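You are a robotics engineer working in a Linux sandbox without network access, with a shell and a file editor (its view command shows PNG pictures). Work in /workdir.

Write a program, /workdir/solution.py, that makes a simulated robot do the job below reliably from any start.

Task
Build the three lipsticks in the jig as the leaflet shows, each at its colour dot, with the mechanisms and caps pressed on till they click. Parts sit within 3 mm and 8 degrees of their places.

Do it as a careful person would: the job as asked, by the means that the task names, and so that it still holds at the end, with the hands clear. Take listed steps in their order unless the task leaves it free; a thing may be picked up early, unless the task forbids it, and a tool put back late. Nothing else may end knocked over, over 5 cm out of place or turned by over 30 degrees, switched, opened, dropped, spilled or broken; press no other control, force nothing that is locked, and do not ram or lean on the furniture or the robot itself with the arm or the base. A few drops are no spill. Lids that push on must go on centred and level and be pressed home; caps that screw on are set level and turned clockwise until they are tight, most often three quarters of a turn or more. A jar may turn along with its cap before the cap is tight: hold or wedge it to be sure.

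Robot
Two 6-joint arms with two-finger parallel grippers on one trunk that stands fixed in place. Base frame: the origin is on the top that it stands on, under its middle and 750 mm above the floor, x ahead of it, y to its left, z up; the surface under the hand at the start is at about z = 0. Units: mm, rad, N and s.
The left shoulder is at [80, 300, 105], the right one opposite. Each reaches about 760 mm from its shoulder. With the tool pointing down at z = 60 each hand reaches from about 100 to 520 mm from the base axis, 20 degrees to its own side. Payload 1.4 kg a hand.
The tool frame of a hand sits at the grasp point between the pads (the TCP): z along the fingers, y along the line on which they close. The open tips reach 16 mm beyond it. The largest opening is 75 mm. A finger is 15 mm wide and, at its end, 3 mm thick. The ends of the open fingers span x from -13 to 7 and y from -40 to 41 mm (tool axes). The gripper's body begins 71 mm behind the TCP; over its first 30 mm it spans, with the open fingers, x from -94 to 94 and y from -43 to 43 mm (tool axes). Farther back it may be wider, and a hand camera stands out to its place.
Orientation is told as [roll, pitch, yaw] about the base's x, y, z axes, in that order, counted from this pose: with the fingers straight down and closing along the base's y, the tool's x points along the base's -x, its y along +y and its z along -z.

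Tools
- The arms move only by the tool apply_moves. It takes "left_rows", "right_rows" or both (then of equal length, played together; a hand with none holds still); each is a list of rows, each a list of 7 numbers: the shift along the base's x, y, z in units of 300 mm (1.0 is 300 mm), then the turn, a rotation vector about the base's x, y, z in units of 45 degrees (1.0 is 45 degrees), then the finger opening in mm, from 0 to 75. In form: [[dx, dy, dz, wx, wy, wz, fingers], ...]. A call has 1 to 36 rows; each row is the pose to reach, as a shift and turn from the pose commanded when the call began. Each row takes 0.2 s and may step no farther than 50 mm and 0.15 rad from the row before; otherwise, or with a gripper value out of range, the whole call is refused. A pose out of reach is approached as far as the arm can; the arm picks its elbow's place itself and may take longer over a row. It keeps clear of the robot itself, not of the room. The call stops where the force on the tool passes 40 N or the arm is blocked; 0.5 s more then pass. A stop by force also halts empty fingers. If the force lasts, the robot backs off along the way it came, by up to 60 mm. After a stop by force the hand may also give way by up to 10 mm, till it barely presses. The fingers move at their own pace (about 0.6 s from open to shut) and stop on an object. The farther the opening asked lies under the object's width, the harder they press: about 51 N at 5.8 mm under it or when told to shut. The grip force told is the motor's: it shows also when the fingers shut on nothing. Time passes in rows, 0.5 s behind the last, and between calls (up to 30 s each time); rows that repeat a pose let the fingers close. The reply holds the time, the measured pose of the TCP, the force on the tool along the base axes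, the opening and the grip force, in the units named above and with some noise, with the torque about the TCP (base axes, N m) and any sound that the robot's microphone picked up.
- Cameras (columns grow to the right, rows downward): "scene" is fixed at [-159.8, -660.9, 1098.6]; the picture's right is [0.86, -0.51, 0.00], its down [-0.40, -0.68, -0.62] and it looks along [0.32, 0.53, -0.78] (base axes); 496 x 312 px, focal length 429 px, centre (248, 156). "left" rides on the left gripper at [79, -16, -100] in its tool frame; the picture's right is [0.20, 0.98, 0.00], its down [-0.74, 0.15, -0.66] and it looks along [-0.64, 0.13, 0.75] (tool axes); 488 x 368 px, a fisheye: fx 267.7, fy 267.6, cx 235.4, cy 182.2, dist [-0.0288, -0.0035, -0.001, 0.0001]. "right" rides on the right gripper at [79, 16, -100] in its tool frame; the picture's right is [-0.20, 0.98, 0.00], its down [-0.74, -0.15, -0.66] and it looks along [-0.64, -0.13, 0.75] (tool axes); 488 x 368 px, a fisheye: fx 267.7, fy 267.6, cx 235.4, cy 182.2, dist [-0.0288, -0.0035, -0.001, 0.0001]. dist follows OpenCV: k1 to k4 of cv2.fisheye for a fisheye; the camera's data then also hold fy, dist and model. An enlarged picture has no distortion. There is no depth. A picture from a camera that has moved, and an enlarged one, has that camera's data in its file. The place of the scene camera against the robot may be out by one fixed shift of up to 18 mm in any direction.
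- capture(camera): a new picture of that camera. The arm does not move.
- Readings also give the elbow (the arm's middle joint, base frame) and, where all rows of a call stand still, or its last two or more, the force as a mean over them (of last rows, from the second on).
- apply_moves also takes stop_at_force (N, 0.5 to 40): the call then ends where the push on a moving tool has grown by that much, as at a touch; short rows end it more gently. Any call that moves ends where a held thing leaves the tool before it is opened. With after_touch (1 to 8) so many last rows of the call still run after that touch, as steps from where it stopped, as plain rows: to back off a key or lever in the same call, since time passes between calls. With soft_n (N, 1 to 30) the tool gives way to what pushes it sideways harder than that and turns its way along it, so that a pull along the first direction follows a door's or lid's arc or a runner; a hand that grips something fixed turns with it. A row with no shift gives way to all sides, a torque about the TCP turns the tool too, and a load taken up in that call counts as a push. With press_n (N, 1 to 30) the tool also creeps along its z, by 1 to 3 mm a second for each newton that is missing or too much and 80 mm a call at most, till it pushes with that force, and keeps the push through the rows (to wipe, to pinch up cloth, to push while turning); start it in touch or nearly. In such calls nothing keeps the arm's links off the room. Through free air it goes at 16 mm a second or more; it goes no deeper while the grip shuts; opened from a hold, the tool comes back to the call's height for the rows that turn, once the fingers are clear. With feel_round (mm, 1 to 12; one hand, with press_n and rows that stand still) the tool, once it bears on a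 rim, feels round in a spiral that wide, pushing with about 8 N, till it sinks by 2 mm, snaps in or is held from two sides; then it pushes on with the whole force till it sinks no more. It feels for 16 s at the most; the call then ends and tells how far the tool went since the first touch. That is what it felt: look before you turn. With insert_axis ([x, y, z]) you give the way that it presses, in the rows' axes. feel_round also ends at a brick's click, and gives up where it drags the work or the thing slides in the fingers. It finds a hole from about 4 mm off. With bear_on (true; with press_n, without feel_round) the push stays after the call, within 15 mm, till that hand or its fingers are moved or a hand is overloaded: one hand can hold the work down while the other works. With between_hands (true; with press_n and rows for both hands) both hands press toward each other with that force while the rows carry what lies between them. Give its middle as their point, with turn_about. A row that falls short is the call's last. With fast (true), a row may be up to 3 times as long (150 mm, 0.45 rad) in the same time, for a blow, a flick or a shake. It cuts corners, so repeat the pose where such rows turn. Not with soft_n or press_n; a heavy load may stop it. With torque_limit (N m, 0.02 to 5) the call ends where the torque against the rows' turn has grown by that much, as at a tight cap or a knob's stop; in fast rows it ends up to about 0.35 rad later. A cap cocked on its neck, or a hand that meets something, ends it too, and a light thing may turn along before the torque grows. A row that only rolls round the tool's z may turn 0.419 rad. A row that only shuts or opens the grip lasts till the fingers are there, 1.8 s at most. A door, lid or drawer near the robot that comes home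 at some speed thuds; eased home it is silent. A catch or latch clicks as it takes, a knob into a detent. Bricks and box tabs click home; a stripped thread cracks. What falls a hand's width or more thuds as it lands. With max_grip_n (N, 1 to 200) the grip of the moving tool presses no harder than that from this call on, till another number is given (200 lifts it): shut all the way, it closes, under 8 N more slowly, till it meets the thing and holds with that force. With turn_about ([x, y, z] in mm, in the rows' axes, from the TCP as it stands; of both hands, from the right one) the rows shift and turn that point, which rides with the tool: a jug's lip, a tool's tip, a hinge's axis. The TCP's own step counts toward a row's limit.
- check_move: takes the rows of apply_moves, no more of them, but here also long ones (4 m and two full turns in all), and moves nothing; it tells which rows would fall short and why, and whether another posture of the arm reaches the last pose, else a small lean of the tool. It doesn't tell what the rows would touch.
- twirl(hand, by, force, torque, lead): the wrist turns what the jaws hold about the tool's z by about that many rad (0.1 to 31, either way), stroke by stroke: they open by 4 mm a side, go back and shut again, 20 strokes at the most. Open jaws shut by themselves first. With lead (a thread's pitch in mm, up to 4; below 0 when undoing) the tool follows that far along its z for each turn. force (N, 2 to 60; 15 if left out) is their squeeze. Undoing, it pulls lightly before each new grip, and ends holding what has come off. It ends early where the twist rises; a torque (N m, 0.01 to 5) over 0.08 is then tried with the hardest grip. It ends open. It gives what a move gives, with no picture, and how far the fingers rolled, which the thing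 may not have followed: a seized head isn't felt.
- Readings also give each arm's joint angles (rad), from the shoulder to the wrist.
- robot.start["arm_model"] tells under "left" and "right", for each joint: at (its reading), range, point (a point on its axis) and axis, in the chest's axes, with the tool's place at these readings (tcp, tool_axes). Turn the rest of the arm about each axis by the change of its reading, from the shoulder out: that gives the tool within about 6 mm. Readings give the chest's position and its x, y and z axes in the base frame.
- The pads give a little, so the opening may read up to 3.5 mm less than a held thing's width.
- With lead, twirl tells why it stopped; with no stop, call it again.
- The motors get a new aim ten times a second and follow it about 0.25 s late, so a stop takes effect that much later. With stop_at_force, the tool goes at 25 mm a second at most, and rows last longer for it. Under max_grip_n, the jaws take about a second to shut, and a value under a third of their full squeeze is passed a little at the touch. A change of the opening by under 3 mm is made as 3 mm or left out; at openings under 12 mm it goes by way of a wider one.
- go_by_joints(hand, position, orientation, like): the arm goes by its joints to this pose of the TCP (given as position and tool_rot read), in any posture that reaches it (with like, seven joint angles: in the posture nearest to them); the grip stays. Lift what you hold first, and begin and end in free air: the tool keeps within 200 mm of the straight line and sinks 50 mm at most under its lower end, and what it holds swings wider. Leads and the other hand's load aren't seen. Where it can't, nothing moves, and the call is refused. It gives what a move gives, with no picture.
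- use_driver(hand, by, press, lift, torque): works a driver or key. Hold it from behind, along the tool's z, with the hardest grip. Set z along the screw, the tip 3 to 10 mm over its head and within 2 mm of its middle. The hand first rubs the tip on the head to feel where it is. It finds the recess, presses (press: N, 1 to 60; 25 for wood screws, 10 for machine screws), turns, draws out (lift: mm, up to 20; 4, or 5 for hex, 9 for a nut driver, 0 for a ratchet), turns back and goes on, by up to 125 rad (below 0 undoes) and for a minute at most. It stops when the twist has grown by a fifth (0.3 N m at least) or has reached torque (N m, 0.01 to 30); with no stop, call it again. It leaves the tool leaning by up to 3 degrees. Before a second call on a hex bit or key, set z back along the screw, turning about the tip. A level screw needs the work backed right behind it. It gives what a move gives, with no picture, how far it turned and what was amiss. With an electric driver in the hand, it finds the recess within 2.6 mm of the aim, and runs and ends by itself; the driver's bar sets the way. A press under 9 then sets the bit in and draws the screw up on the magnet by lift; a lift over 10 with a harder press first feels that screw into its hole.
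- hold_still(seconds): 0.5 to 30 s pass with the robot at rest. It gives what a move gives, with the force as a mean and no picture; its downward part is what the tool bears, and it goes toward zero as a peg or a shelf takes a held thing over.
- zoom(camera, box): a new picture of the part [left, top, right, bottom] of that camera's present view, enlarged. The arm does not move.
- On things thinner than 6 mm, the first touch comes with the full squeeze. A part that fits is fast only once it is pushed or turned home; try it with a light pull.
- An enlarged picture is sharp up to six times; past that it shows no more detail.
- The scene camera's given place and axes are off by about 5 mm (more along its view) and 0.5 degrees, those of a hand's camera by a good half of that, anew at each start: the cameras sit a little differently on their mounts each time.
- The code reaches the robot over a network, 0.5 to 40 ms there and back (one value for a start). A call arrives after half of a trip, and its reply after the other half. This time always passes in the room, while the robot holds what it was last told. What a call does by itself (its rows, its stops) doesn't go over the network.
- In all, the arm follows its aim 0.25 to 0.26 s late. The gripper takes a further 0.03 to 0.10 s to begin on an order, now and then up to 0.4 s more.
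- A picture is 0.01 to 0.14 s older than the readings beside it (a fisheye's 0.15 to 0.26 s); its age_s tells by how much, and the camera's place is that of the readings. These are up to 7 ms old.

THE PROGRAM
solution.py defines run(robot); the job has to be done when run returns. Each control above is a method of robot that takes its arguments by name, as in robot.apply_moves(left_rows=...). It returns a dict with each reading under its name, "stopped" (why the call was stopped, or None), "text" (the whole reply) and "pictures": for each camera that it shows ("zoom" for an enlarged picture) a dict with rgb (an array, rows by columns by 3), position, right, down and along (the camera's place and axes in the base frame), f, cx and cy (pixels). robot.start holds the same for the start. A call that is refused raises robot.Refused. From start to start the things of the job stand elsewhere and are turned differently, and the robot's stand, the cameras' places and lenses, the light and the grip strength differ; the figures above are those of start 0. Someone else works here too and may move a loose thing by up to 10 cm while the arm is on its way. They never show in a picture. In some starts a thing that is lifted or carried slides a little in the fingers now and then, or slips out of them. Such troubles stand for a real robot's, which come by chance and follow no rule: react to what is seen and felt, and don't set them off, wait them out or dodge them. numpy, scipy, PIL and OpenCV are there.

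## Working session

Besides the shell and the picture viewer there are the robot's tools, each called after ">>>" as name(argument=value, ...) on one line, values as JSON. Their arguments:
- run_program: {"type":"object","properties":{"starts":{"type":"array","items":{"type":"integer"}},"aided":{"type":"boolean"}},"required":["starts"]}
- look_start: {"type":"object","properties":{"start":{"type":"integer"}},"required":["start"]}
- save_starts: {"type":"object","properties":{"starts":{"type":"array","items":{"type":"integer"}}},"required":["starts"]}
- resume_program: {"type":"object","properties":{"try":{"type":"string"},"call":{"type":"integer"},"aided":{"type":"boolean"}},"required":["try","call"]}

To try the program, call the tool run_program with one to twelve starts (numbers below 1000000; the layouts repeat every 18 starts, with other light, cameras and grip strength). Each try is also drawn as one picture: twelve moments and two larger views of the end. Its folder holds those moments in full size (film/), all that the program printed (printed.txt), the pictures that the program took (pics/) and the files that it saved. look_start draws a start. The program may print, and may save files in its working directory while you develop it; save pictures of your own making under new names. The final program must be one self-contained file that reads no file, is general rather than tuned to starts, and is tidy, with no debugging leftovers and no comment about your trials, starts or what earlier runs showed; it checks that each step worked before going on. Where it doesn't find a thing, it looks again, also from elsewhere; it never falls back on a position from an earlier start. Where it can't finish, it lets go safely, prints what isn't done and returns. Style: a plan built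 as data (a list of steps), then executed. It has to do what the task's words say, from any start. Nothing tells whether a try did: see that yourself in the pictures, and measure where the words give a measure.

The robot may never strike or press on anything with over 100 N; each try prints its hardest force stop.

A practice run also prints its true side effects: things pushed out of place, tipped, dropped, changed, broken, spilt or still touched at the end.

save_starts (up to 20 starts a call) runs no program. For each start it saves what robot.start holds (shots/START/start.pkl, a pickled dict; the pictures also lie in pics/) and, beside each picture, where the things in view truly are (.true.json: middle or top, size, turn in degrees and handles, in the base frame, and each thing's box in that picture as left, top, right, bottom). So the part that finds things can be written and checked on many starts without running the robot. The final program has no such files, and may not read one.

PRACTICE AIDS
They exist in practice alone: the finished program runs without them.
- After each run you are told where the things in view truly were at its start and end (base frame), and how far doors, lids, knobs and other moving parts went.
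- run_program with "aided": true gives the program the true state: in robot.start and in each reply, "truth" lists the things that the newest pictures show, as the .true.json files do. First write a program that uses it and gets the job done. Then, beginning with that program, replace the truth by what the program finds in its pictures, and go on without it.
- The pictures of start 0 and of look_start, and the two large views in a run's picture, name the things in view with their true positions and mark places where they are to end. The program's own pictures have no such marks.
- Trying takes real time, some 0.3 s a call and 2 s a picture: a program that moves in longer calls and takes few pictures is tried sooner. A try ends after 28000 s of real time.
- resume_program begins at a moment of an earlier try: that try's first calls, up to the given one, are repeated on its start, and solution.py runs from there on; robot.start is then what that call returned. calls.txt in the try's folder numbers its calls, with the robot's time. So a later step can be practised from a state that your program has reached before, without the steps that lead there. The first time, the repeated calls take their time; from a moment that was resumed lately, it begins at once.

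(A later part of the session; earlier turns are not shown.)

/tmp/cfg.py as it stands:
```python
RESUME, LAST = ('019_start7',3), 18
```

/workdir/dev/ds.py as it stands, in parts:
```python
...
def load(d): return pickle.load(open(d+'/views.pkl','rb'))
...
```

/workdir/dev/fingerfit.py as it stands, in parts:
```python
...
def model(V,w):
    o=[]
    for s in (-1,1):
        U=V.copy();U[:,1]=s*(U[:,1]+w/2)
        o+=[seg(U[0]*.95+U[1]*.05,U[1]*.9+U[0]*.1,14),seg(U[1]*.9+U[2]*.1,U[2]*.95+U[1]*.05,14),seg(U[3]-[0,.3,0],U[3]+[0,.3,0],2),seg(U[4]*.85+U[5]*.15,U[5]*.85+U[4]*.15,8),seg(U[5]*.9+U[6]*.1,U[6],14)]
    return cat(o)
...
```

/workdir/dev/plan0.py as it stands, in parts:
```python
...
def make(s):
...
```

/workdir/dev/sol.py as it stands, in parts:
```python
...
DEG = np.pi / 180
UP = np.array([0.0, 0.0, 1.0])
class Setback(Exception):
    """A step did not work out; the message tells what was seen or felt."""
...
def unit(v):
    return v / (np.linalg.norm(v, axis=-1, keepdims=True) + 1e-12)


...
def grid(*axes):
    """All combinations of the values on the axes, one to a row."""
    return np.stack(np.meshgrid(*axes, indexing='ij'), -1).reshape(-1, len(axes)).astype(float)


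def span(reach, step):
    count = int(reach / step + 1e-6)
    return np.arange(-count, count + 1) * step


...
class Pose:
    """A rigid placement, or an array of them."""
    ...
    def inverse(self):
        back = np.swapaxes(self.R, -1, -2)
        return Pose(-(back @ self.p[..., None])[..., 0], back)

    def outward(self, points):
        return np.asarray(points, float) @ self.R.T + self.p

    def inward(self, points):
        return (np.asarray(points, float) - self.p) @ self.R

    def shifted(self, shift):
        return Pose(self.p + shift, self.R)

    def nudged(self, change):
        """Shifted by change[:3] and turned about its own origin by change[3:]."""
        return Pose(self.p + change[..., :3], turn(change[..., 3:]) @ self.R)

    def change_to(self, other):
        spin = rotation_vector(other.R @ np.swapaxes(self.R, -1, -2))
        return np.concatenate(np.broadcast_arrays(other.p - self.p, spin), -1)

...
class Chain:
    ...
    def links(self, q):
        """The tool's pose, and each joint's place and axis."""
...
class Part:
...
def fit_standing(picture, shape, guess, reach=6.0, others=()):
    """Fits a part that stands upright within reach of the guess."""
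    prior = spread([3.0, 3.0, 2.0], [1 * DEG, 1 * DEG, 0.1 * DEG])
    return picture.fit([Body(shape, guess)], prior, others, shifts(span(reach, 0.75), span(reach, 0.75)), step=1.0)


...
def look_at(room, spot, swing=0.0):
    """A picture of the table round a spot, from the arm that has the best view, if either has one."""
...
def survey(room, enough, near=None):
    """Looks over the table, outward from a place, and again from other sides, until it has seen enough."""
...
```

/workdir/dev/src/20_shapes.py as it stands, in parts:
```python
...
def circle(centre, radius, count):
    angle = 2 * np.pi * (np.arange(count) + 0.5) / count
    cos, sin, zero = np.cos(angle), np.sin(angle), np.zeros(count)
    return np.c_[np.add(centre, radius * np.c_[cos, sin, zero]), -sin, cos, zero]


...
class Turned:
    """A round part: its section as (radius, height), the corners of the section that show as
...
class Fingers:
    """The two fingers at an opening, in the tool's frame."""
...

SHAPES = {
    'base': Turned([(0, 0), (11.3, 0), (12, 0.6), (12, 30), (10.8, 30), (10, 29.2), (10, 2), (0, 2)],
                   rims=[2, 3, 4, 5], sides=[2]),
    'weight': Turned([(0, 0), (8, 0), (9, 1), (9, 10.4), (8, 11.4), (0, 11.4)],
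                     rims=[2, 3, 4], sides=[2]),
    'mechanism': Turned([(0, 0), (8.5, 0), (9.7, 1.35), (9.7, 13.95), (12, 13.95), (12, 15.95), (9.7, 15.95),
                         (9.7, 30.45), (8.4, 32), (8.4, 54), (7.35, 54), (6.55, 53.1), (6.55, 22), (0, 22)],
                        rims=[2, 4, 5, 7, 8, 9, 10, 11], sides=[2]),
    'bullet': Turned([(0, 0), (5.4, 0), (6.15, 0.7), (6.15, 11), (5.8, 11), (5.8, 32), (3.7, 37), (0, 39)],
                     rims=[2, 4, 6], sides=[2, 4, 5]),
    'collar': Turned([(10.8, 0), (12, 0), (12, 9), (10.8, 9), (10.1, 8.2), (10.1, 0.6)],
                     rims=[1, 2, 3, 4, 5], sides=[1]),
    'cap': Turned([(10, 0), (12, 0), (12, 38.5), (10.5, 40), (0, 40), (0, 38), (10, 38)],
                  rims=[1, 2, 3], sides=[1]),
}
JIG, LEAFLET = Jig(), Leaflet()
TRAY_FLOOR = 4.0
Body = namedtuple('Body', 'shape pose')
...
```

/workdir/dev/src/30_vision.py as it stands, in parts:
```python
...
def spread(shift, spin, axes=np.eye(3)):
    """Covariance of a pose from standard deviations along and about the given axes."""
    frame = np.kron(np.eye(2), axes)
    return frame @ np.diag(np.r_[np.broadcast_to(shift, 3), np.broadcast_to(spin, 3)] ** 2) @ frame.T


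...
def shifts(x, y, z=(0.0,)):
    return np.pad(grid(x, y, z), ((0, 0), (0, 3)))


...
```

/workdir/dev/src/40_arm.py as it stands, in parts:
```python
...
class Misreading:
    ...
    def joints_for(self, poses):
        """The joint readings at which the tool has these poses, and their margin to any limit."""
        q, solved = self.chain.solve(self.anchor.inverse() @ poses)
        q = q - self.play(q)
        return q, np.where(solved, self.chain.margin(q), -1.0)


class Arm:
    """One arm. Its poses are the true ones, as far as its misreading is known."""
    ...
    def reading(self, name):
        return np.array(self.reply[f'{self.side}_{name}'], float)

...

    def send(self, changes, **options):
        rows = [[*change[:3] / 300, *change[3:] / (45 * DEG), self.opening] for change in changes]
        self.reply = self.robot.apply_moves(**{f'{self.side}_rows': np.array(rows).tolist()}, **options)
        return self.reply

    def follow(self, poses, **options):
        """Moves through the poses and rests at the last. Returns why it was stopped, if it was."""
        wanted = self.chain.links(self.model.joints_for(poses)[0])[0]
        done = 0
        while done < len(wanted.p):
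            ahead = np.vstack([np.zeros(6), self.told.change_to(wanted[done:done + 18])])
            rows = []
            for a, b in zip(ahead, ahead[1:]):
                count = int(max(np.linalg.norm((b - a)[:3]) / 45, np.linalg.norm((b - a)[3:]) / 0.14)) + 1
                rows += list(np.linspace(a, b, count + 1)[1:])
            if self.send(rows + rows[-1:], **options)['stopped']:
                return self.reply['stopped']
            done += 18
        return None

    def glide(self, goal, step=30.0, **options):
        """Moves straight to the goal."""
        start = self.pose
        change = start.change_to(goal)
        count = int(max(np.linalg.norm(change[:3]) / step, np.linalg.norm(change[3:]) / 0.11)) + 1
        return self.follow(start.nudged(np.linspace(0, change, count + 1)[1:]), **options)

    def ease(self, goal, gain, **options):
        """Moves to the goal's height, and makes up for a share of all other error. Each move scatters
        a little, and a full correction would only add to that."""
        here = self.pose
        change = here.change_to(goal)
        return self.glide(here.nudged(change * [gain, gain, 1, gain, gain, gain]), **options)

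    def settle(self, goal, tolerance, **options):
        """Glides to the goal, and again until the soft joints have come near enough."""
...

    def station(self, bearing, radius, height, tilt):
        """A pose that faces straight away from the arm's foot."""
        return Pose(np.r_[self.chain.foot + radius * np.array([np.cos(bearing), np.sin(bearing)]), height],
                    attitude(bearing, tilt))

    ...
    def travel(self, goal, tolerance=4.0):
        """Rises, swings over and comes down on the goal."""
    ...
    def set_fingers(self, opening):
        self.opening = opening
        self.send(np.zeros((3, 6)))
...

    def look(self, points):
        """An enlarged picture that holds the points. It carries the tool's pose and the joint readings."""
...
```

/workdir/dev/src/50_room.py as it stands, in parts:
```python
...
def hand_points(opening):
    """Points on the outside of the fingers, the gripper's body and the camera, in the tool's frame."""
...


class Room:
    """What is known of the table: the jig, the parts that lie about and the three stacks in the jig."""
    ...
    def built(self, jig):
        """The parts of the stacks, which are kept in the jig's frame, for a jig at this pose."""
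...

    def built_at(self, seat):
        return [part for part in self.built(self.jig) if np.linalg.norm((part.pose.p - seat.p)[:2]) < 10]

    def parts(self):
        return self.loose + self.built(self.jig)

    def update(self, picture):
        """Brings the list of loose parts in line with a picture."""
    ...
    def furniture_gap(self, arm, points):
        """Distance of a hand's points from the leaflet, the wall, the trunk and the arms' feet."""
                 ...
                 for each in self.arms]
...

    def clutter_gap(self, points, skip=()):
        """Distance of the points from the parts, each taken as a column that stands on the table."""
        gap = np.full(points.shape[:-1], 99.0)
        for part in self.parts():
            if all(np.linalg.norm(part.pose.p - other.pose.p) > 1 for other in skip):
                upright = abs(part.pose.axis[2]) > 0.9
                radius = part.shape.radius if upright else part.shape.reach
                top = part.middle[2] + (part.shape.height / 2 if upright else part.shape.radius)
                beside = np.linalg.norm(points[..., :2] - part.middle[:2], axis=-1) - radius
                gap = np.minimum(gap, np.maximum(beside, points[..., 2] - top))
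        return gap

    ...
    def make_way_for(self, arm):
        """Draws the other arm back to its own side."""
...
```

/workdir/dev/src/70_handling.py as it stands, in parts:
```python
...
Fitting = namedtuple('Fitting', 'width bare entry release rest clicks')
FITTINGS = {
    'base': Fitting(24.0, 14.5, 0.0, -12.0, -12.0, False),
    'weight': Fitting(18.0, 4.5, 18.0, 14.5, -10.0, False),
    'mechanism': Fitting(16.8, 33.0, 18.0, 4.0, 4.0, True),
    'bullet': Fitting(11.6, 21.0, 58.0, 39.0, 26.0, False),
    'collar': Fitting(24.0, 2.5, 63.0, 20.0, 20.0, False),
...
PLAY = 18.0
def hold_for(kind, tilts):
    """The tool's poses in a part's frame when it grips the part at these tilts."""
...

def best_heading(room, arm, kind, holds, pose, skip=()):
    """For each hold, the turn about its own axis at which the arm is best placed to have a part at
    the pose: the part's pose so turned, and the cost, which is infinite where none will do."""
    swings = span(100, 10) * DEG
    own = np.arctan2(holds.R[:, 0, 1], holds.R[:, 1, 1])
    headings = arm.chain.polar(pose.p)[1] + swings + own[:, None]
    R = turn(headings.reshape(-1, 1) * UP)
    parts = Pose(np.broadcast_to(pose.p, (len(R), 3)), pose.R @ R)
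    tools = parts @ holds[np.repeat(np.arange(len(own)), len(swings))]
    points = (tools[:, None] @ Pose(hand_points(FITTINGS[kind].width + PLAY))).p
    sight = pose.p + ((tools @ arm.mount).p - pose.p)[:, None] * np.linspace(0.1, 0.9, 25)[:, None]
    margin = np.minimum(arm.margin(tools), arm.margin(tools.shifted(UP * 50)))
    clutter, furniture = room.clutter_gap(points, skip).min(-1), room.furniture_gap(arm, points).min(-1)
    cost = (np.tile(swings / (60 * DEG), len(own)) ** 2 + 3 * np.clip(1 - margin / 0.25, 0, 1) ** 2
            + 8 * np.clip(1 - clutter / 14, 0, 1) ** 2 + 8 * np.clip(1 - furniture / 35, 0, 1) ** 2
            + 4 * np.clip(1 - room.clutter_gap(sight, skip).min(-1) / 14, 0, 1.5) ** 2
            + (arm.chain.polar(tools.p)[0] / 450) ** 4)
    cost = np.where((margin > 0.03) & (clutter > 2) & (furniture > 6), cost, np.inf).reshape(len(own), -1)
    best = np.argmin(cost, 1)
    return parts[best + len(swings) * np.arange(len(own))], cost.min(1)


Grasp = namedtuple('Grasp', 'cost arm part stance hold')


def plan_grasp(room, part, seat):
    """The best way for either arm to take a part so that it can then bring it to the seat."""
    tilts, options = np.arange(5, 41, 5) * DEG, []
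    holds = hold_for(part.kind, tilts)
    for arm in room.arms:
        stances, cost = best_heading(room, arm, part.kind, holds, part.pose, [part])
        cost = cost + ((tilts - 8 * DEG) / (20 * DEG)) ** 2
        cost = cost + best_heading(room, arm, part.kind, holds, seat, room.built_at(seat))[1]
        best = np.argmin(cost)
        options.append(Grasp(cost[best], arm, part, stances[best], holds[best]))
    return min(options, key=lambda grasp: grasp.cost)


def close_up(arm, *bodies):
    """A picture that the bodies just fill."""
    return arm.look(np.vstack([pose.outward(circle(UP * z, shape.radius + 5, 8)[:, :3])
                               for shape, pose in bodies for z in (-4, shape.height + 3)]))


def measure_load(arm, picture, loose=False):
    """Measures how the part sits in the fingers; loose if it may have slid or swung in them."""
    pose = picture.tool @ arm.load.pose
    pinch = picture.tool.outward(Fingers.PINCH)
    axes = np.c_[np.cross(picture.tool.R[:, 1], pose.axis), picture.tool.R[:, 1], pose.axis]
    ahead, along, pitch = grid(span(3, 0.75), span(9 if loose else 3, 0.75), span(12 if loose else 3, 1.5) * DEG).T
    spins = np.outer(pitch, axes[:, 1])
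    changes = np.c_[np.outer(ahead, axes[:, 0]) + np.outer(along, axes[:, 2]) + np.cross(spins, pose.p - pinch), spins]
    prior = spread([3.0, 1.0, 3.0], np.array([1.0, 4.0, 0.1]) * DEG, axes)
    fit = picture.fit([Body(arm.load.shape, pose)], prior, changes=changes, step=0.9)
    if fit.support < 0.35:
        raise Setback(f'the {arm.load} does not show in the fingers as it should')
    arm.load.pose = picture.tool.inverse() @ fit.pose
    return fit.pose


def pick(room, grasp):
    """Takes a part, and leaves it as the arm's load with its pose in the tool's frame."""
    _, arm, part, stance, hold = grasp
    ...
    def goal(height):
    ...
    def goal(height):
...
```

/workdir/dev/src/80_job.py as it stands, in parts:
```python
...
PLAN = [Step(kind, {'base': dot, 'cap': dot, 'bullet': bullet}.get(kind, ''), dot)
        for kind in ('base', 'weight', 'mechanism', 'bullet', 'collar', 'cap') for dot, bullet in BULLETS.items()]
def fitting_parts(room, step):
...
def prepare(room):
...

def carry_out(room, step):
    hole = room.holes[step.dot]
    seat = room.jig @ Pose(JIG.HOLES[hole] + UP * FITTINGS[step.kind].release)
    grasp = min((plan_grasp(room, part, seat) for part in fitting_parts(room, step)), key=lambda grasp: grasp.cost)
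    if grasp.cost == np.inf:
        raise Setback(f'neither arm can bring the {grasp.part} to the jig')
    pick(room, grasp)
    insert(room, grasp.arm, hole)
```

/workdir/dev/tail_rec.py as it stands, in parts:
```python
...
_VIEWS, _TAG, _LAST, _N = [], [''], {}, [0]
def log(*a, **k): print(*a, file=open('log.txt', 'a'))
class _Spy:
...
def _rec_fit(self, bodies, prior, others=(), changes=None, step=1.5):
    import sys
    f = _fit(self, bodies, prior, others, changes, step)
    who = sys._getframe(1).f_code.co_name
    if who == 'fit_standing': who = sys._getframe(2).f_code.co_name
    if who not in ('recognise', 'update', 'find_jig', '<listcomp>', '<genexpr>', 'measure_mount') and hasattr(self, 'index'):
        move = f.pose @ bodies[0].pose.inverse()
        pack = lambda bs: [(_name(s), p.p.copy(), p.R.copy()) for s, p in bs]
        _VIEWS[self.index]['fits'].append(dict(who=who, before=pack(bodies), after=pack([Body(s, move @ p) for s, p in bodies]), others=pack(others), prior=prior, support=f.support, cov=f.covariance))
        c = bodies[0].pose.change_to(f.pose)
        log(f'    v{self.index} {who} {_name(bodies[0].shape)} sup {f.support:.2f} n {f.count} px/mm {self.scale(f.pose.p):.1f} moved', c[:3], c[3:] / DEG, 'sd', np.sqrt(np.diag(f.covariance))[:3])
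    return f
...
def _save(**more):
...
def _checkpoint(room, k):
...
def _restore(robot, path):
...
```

```bash
cd /workdir && python - <<'E'
def sub(f,a,b,n=1):
    s=open(f).read(); assert s.count(a)>=1,(f,a); open(f,'w').write(s.replace(a,b,n))
f='dev/src/20_shapes.py'
s=open(f).read()
a=s.index("SHAPES = {"); b=s.index("JIG, LEAFLET")
s=s[:a]+'''SHAPES = {
    'base': Turned([(0, 0), (11.2, 0), (12, 0.8), (12, 30), (10.8, 30), (10, 29.2), (10, 3), (0, 3)],
                   rims=[2, 3, 4, 5], sides=[2]),
    'weight': Turned([(0, 0), (7.7, 0), (9, 1.35), (9, 10.4), (8, 11.4), (0, 11.4)],
                     rims=[2, 3, 4], sides=[2]),
    'mechanism': Turned([(0, 0), (8.3, 0), (9.75, 1.5), (9.75, 14), (12, 14), (12, 16), (9.7, 16),
                         (9.7, 30.5), (8.4, 32), (8.4, 54), (7.3, 54), (6.5, 53.15), (6.5, 21), (0, 21)],
                        rims=[2, 4, 5, 7, 8, 9, 10, 11], sides=[2]),
    'bullet': Turned([(0, 0), (5.6, 0), (6.3, 0.7), (6.3, 11.2), (5.8, 11.2), (5.8, 32.9), (3.7, 37), (0, 39)],
                     rims=[2, 4, 6], sides=[2, 4, 5]),
    'collar': Turned([(10.75, 0), (12, 0), (12, 9), (10.75, 9), (10.05, 8.25), (10.05, 0.65)],
                     rims=[1, 2, 3, 4, 5], sides=[1]),
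    'cap': Turned([(10, 0), (12, 0), (12, 38.5), (10.5, 40), (0, 40), (0, 38), (10, 38)],
                  rims=[1, 2, 3], sides=[1]),
}
'''+s[b:]
open(f,'w').write(s)

f='dev/src/40_arm.py'
sub(f,'''    def send(self, changes, **options):''','''    def told_for(self, poses):
        return self.chain.links(self.model.joints_for(poses)[0])[0]

    def send(self, changes, **options):''')
sub(f,"        wanted = self.chain.links(self.model.joints_for(poses)[0])[0]\n        done = 0\n","        wanted, done = self.told_for(poses), 0\n")
sub(f,'''    def station(self''','''    def bear_down(self, start, distance, force, for_click=False):
        """Lowers the tool from about the start pose by the distance, or till it presses with the
        force or a click is heard. The soft joints store the push like a spring, so it is then taken
        back. Returns whether there was a click."""
        def aim_between(first, last, step):
            depths = np.linspace(first, last, int(abs(last - first) / step) + 2)
            poses = self.told_for(start.nudged(np.outer(depths, [0, 0, -1, 0, 0, 0])))
            changes = poses[0].change_to(poses[1:])
            return self.send([*changes, changes[-1]])

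        asked = gone = start.p[2] - self.pose.p[2]
        resting, clicked = self.reading('wrist_force')[2], False
        while (not clicked and (for_click or gone < distance - 0.6) and asked - gone < 3 * force
               and self.reading('wrist_force')[2] - resting < force):
            step = np.clip(max(distance - gone, 0.6 * (asked - gone)), 2.0, 9.0)
            reply = aim_between(asked, asked + step, 3.0)
            asked, gone = asked + step, start.p[2] - self.pose.p[2]
            clicked = 'snap' in reply['text'] or 'click' in reply['text']
            if reply['stopped']:
                return clicked
        if asked - gone > 2:
            aim_between(asked, gone - 1, 12.0)
        return clicked

    def station(self''')

f='dev/src/70_handling.py'
s=open(f).read()
s=s.replace("'weight': Fitting(18.0, 4.5, 18.0, 14.5, -10.0, False)","'weight': Fitting(18.0, 4.5, 18.0, 14.2, -9.0, False)")
s=s.replace("'bullet': Fitting(11.6, 21.0, 58.0, 39.0, 26.0, False)","'bullet': Fitting(11.6, 21.0, 58.0, 40.0, 25.0, False)")
s=s[:s.index("Grasp = namedtuple")]
s+='''Grasp = namedtuple('Grasp', 'cost arm part stance hold')


def plan_grasp(room, part, goal):
    """The best way for either arm to take a part so that it can then bring it to the goal."""
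    tilts, options = np.arange(5, 41, 5) * DEG, []
    holds = hold_for(part.kind, tilts)
    for arm in room.arms:
        stances, cost = best_heading(room, arm, part.kind, holds, part.pose)
        cost = cost + best_heading(room, arm, part.kind, holds, goal)[1] + ((tilts - 8 * DEG) / (20 * DEG)) ** 2
        best = np.argmin(cost)
        options.append(Grasp(cost[best], arm, part, stances[best], holds[best]))
    return min(options, key=lambda grasp: grasp.cost)


def close_up(arm, *bodies):
    """A picture that the bodies just fill."""
    return arm.look(np.vstack([pose.outward(circle(UP * z, shape.radius + 5, 8)[:, :3])
                               for shape, pose in bodies for z in (-4, shape.height + 3)]))


def still_holds(arm):
    return abs(arm.reading('width') + 1.5 - FITTINGS[arm.load.kind].width) < 2.5


def measure_load(arm, *also):
    """Measures how the load sits in the fingers, where it may have slid or swung. Returns the picture,
    which also holds the other bodies, and the load as a body in it."""
    if not still_holds(arm):
        raise Setback(f'the {arm.load} is not between the fingers')
    own = arm.load.pose
    own = own.nudged(np.r_[0, -own.p[1], 0, np.cross(own.axis, unit(own.axis * [1, 0, 1]))])
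    picture = close_up(arm, Body(arm.load.shape, arm.pose @ own), *also)
    pose, pinch, across = picture.tool @ own, picture.tool.outward(Fingers.PINCH), picture.tool.R[:, 1]
    axes = np.c_[np.cross(across, pose.axis), across, pose.axis]
    ahead, along, pitch = grid(span(4, 0.8), span(8, 0.8), span(12, 1.5) * DEG).T
    spins = np.outer(pitch, across)
    changes = np.c_[np.c_[ahead, 0 * ahead, along] @ axes.T + np.cross(spins, pose.p - pinch), spins]
    prior = spread([2.0, 1.0, 2.0], np.array([0.5, 3.0, 0.1]) * DEG, axes)
    fit = max((picture.fit([Body(arm.load.shape, pose)], prior, changes=some, step=0.9) for some in (None, changes)),
              key=lambda fit: fit.support)
    if fit.support < 0.4:
        raise Setback(f'the {arm.load} does not show in the fingers as it should')
    arm.load.pose = picture.tool.inverse() @ fit.pose
    return picture, Body(arm.load.shape, fit.pose)


def pick(room, grasp):
    """Takes a part, and leaves it as the arm's load with its pose in the tool's frame."""
    _, arm, wanted, stance, hold = grasp
    fitting = FITTINGS[wanted.kind]
    room.make_way_for(arm)
    arm.opening = fitting.width + PLAY
    arm.travel((stance @ hold).shifted(UP * max(0.0, 68 - stance.p[2] - fitting.bare)))
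    room.update(arm.look(stance.outward(grid([-50, 50], [-65, 65], [0, 45]))))
    part = next((part for part in room.loose
                 if str(part) == str(wanted) and np.linalg.norm(part.pose.p - stance.p) < 14), None)
    if part is None:
        raise Setback(f'the {wanted} is not where it was seen')
    stance = Pose(part.pose.p, stance.R)
    if room.clutter_gap((stance @ hold).outward(hand_points(arm.opening)), stance.p).min() < 0:
        raise Setback(f'there is no longer room for the hand round the {part}')
    for lift, tolerance, reach in [(part.shape.height + 5 - fitting.bare, 3.0, 7.0), (0.0, 1.3, 3.0)]:
        arm.settle((stance @ hold).shifted(UP * lift), tolerance, step=10.0, stop_at_force=15)
        picture = close_up(arm, Body(part.shape, stance))
        fit = fit_standing(picture, part.shape, stance, reach)
        if fit.support < 0.45:
            room.loose.remove(part)
            raise Setback(f'the {part} is not under the fingers')
        stance = Pose(fit.pose.p, stance.R)
    room.loose.remove(part)
    arm.load = Part(part.kind, part.colour, picture.tool.inverse() @ stance)
    arm.set_fingers(0.0)
    if still_holds(arm):
        arm.glide(arm.pose.shifted(UP * 15))
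    measure_load(arm)


def bring(room, arm, goal, height):
    """Carries the load to a height over the goal. Returns the goal, turned as suits the arm."""
    stances, cost = best_heading(room, arm, arm.load.kind, arm.load.pose.inverse()[None], goal)
    if cost[0] == np.inf:
        raise Setback(f'the {arm.load} sits in the fingers so that it cannot be put in its place')
    arm.travel(stances[0].shifted(UP * height) @ arm.load.pose.inverse())
    return stances[0]


def let_go(arm):
    """Opens the fingers and lifts them straight off the load."""
    arm.set_fingers(FITTINGS[arm.load.kind].width + PLAY)
    arm.load = None
    arm.glide(arm.pose.shifted(UP * 45), step=12.0)


def put_down(room, arm, spot):
    """Stands the load on the table."""
    part = arm.load
    spot = bring(room, arm, spot, 30.0)
    measure_load(arm)
    start = spot.shifted(UP * 10) @ part.pose.inverse()
    arm.settle(start, 2.0)
    arm.bear_down(start, 20.0, 3.0)
    room.loose.append(Part(part.kind, part.colour, Pose(arm.pose.outward(part.pose.p))))
    let_go(arm)


def line_up(room, arm, hole):
    """Brings the load to just over its seat, by pictures that show both. Returns the pose at which
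    its foot would be in line with the seat and level with the jig's top, and the jig's pose."""
    fitting, jig = FITTINGS[arm.load.kind], room.jig
    seat = bring(room, arm, room.seat(hole, fitting.release), fitting.entry - fitting.release + 25)
    level = Pose(JIG.HOLES[hole], jig.R.T @ seat.R)
    held = measure_load(arm)[1]
    picture = arm.look(jig.outward(level.p + grid([-40, 32], [-85, 85], [0, fitting.entry])))
    fit = picture.fit([Body(JIG, jig)] + [part.body for part in room.built(jig)], spread(5.0, 0.7 * DEG),
                      [held], shifts(span(12, 1.5), span(12, 1.5), span(6, 2)), step=2.5)
    if fit.support < 0.35:
        raise Setback('the jig does not show as it should')
    jig = fit.pose
    for gap, gain, tolerance in [(14, 1, None), (8, 0.6, 0), (4, 0.6, 0.8), *[(4, 0.9, 0.9)] * 2, *[(4, 0.7, 1.3)] * 4]:
        arm.ease(jig @ level.shifted(UP * (fitting.entry + gap)) @ arm.load.pose.inverse(), gain)
        if tolerance is not None:
            picture, held = measure_load(arm, Body(SHAPES['collar'], jig @ level.shifted(UP * (fitting.entry - 15))))
            jig = fit_stack(room, picture, hole, jig, [held])
            miss = (jig @ level).inward(held.pose.p)
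            if np.hypot(*miss[:2]) < tolerance:
                return jig @ level, jig
    raise Setback(f'the {arm.load} does not come into line with its seat')


def fit_stack(room, picture, hole, jig, others):
    """The jig's pose as it follows from one stack, or from its empty hole."""
    bodies = [Body(part.shape, jig @ part.pose) for part in room.stacks[hole]] or [Body(JIG, jig)]
    fit = picture.fit(bodies, spread(1.5, 0.1 * DEG), [*others, Body(JIG, jig)],
                      shifts(span(4, 0.5), span(4, 0.5)), step=0.8)
    if fit.support < 0.35:
        raise Setback('the seat does not show as it should')
    return fit.pose @ bodies[0].pose.inverse() @ jig


def insert(room, arm, hole):
    """Puts the load in its place on a stack and lets go of it. Returns the jig's pose."""
    part, fitting = arm.load, FITTINGS[arm.load.kind]
    level, jig = line_up(room, arm, hole)
    start = arm.pose
    distance = level.inward(start.outward(part.pose.p))[2] - fitting.release
    arm.bear_down(start, distance - 3 * fitting.clicks, 8.0)
    short = distance - (start.p[2] - arm.pose.p[2])
    if fitting.clicks:
        home = short < 6 and arm.bear_down(start, distance, 30.0, for_click=True)
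    else:
        home = short < 2.2
    if not home:
        arm.glide(start.shifted(UP * 6), step=8.0)
        raise Setback(f'the {part} does not go home')
    room.stacks[hole].append(Part(part.kind, part.colour, Pose(JIG.HOLES[hole] + UP * fitting.rest)))
    let_go(arm)
    return jig


def check_top(room, arm, hole, jig):
    """Makes sure that the part last put on a stack shows in its place."""
    part = room.stacks[hole].pop()
    pose = jig @ part.pose
    picture = close_up(arm, Body(part.shape, pose), Body(SHAPES['base'], jig @ Pose(JIG.HOLES[hole] - UP * 8)))
    jig = fit_stack(room, picture, hole, jig, [Body(part.shape, pose)])
    below = [Body(JIG, jig)] + [Body(other.shape, jig @ other.pose) for other in room.stacks[hole]]
    fit = picture.fit([Body(part.shape, jig @ part.pose)], spread([0.5, 0.5, 2.0], 0.5 * DEG), below,
                      shifts(span(1, 0.5), span(1, 0.5), span(4, 0.5)), step=0.8)
    room.stacks[hole].append(part)
'''
s=s.replace("def best_heading(room, arm, kind, holds, pose, skip=()):","def best_heading(room, arm, kind, holds, pose):")
s=s.replace("room.clutter_gap(points, skip)","room.clutter_gap(points, pose.p)").replace("room.clutter_gap(sight, skip)","room.clutter_gap(sight, pose.p)")
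open(f,'w').write(s)

f='dev/src/50_room.py'
s=open(f).read()
a=s.index("    def built_at"); b=s.index("    def parts")
s=s[:a]+'''    def seat(self, hole, height):
        return self.jig @ Pose(JIG.HOLES[hole] + UP * height)

'''+s[b:]
s=s.replace('''    def clutter_gap(self, points, skip=()):
        """Distance of the points from the parts, each taken as a column that stands on the table."""''','''    def clutter_gap(self, points, but_at=(0, 0)):
        """Distance of the points from the parts, each taken as a column that stands on the table,
        but for those at the given place."""''')
s=s.replace("            if all(np.linalg.norm(part.pose.p - other.pose.p) > 1 for other in skip):\n","            if np.linalg.norm(part.pose.p[:2] - but_at[:2]) > 3:\n")
open(f,'w').write(s)

f='dev/src/80_job.py'
s=open(f).read()
s=s[:s.index("def carry_out")]+'''def free_spots(room):
    """Places on the bare table in front of the jig, the roomiest first."""
    places = room.jig.outward(grid([-75, -100, -125], span(75, 25), [-JIG.TOP]))
    room_round = np.minimum(room.clutter_gap(places), room.furniture_gap(None, places))
    return [Pose(places[k]) for k in np.argsort(-np.minimum(room_round, 70), kind='stable') if room_round[k] > 30]


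def fetch(room, step, near):
    """Gets the step's part into a hand that can bring it to the jig; by way of the other hand if need be."""
    if not fitting_parts(room, step):
        survey(room, lambda: fitting_parts(room, step), near)
    if not fitting_parts(room, step):
        raise Setback('the part is nowhere to be seen')
    seat = room.seat(room.holes[step.dot], FITTINGS[step.kind].release)
    grasp = min((plan_grasp(room, part, seat) for part in fitting_parts(room, step)), key=lambda grasp: grasp.cost)
    if grasp.cost < np.inf:
        return grasp, None
    for spot in free_spots(room):
        grasp = plan_grasp(room, grasp.part, spot)
        if grasp.cost + plan_grasp(room, Part(step.kind, step.colour, spot), seat).cost < np.inf:
            return grasp, spot
    raise Setback(f'neither arm can get at the {grasp.part}')


def carry_out(room, step):
    hole, near = room.holes[step.dot], room.jig.p
    for _ in range(8):
        arm = next((arm for arm in room.arms if arm.load), None)
        try:
            if arm is None:
                grasp, spot = fetch(room, step, near)
                arm, near = grasp.arm, grasp.part.pose.p
                pick(room, grasp)
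                if spot:
                    put_down(room, arm, spot)
                    continue
            check_top(room, arm, hole, insert(room, arm, hole))
            return
        except Setback as setback:
            log('SETBACK', setback); print('SETBACK', step, setback)
            if arm and arm.load and not still_holds(arm):
                _TAG[0] = 'lost'
                near, arm.load = arm.pose.p, None
                arm.set_fingers(arm.WIDE)
                for swing in (0, 50 * DEG):
                    look_at(room, np.r_[near[:2], 20], swing)
                raise
    raise Setback('too many setbacks')
'''
open(f,'w').write(s)
E
cat > dev/tail_go.py <<'E'
def run(robot):
    robot = _Spy(robot)
    try:
        if RESUME:
            room, first = _restore(robot, f'/workdir/runs/{RESUME[0]}/ck{RESUME[1]:02d}.pkl'), RESUME[1]
        else:
            room, first = Room([Arm(robot, side) for side in ('left', 'right')]), 0
            _TAG[0] = 'prepare'
            prepare(room)
            log('holes', room.holes, 'leaflet', room.leaflet and room.leaflet.p)
            log('PARTS', *[f'{p} {p.pose.p.round()} {p.support:.2f};' for p in room.loose])
        for k, step in list(enumerate(PLAN))[first:LAST]:
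            _checkpoint(room, k)
            _TAG[0] = f'{k} {step.kind}'
            log(f'STEP {k} {step} at call {_N[0]}')
            carry_out(room, step)
    except Setback as e:
        print('GAVE UP', e)
    except Exception:
        _tb.print_exc()
    finally:
        _save()
E
sed -i "s/who not in ('recognise', 'update', 'find_jig', '<listcomp>', '<genexpr>', 'measure_mount')/who not in ('recognise', 'update', 'find_jig', 'measure_mount')/; s/    if who == 'fit_standing': who = sys._getframe(2).f_code.co_name/    if who in ('fit_standing', '<genexpr>', '<listcomp>'): who = sys._getframe(2).f_code.co_name/" dev/tail_rec.py
echo "RESUME, LAST = None, 18" > /tmp/cfg.py; python dev/mk.py dev/tail_rec.py /tmp/cfg.py dev/tail_go.py
cd dev; python - <<'E'
from plan0 import *
for s in (1,4,12,16,17):
    room=make(s);room.stacks=[[Part('mechanism','',Pose(h+UP*4))] for h in JIG.HOLES]
    room.loose=[p for p in room.loose if p.kind in('bullet','cap','collar')]
    for step in PLAN[9:12]:
        try:
            g,spot=fetch(room,step,None);print(s,step.colour,g.part.pose.p.round(),g.arm.side,'%.1f'%g.cost,spot and spot.p.round())
        except Setback as e: print(s,e,fitting_parts(room,step)[0].pose.p,room.leaflet.p)
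E
```

```text
1428 lines
1 pink [383. 347.   0.] left 0.4 None
1 red [156. 299.   0.] left 8.5 None
1 purple [338. 322.   0.] left 0.4 None
4 pink [ 236. -112.    0.] right 1.3 None
4 red [425.  49.   0.] left 2.0 None
4 neither arm can get at the purple bullet [ 145.34 -295.32    0.  ] [481.85 -82.19   0.28]
12 pink [155. 262.   0.] left 4.9 None
12 red [408. 396.   0.] left 0.5 None
12 purple [339. 204.   0.] left 0.3 None
16 pink [84. -1.  0.] left 1.7 None
16 red [463. 406.   0.] left 0.9 None
16 neither arm can get at the purple bullet [138.68 263.68   0.  ] [508.95 206.85   1.48]
17 pink [ 503. -351.    0.] right 4.1 None
17 red [608. 178.   0.] left 9.0 None
17 purple [186. -20.   0.] right 0.4 None
```

```bash
cd /workdir; ls dev dev/src runs; wc -l dev/src/*
```

```text
dev:
__pycache__
ba1.py
ba2.py
ba3.py
ba4.py
cal0.py
cam.py
dbg1.py
det0.py
det1.py
det2.py
det3.py
det4.py
det5.py
det6.py
det7.py
ds.py
fingerfit.py
fit0.py
h.py
jigfit0.py
kin.py
metro.py
metro2.py
mk.py
plan0.py
play0.py
play1.py
recal.py
show.py
sol.py
src
t7.py
tail_go.py
tail_rec.py
tail_survey.py

dev/src:
10_geometry.py
20_shapes.py
30_vision.py
35_parts.py
40_arm.py
50_room.py
55_calibration.py
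60_search.py
70_handling.py
80_job.py

runs:
002_start0
003_start3
004_start1
005_start0
006_start0
007_start25
007_start7
008_start25
009_start25
010_start25
011_start7
012_start7
013_start1
013_start13
013_start16
014_start0
014_start10
014_start11
014_start12
014_start14
014_start2
014_start3
014_start4
014_start5
014_start6
014_start8
014_start9
015_start15
015_start17
016_start7
017_start7
018_start7
019_start7
020_start7
  149 dev/src/10_geometry.py
  142 dev/src/20_shapes.py
  199 dev/src/30_vision.py
  113 dev/src/35_parts.py
  205 dev/src/40_arm.py
  100 dev/src/50_room.py
   84 dev/src/55_calibration.py
   44 dev/src/60_search.py
  215 dev/src/70_handling.py
   73 dev/src/80_job.py
 1324 total
```

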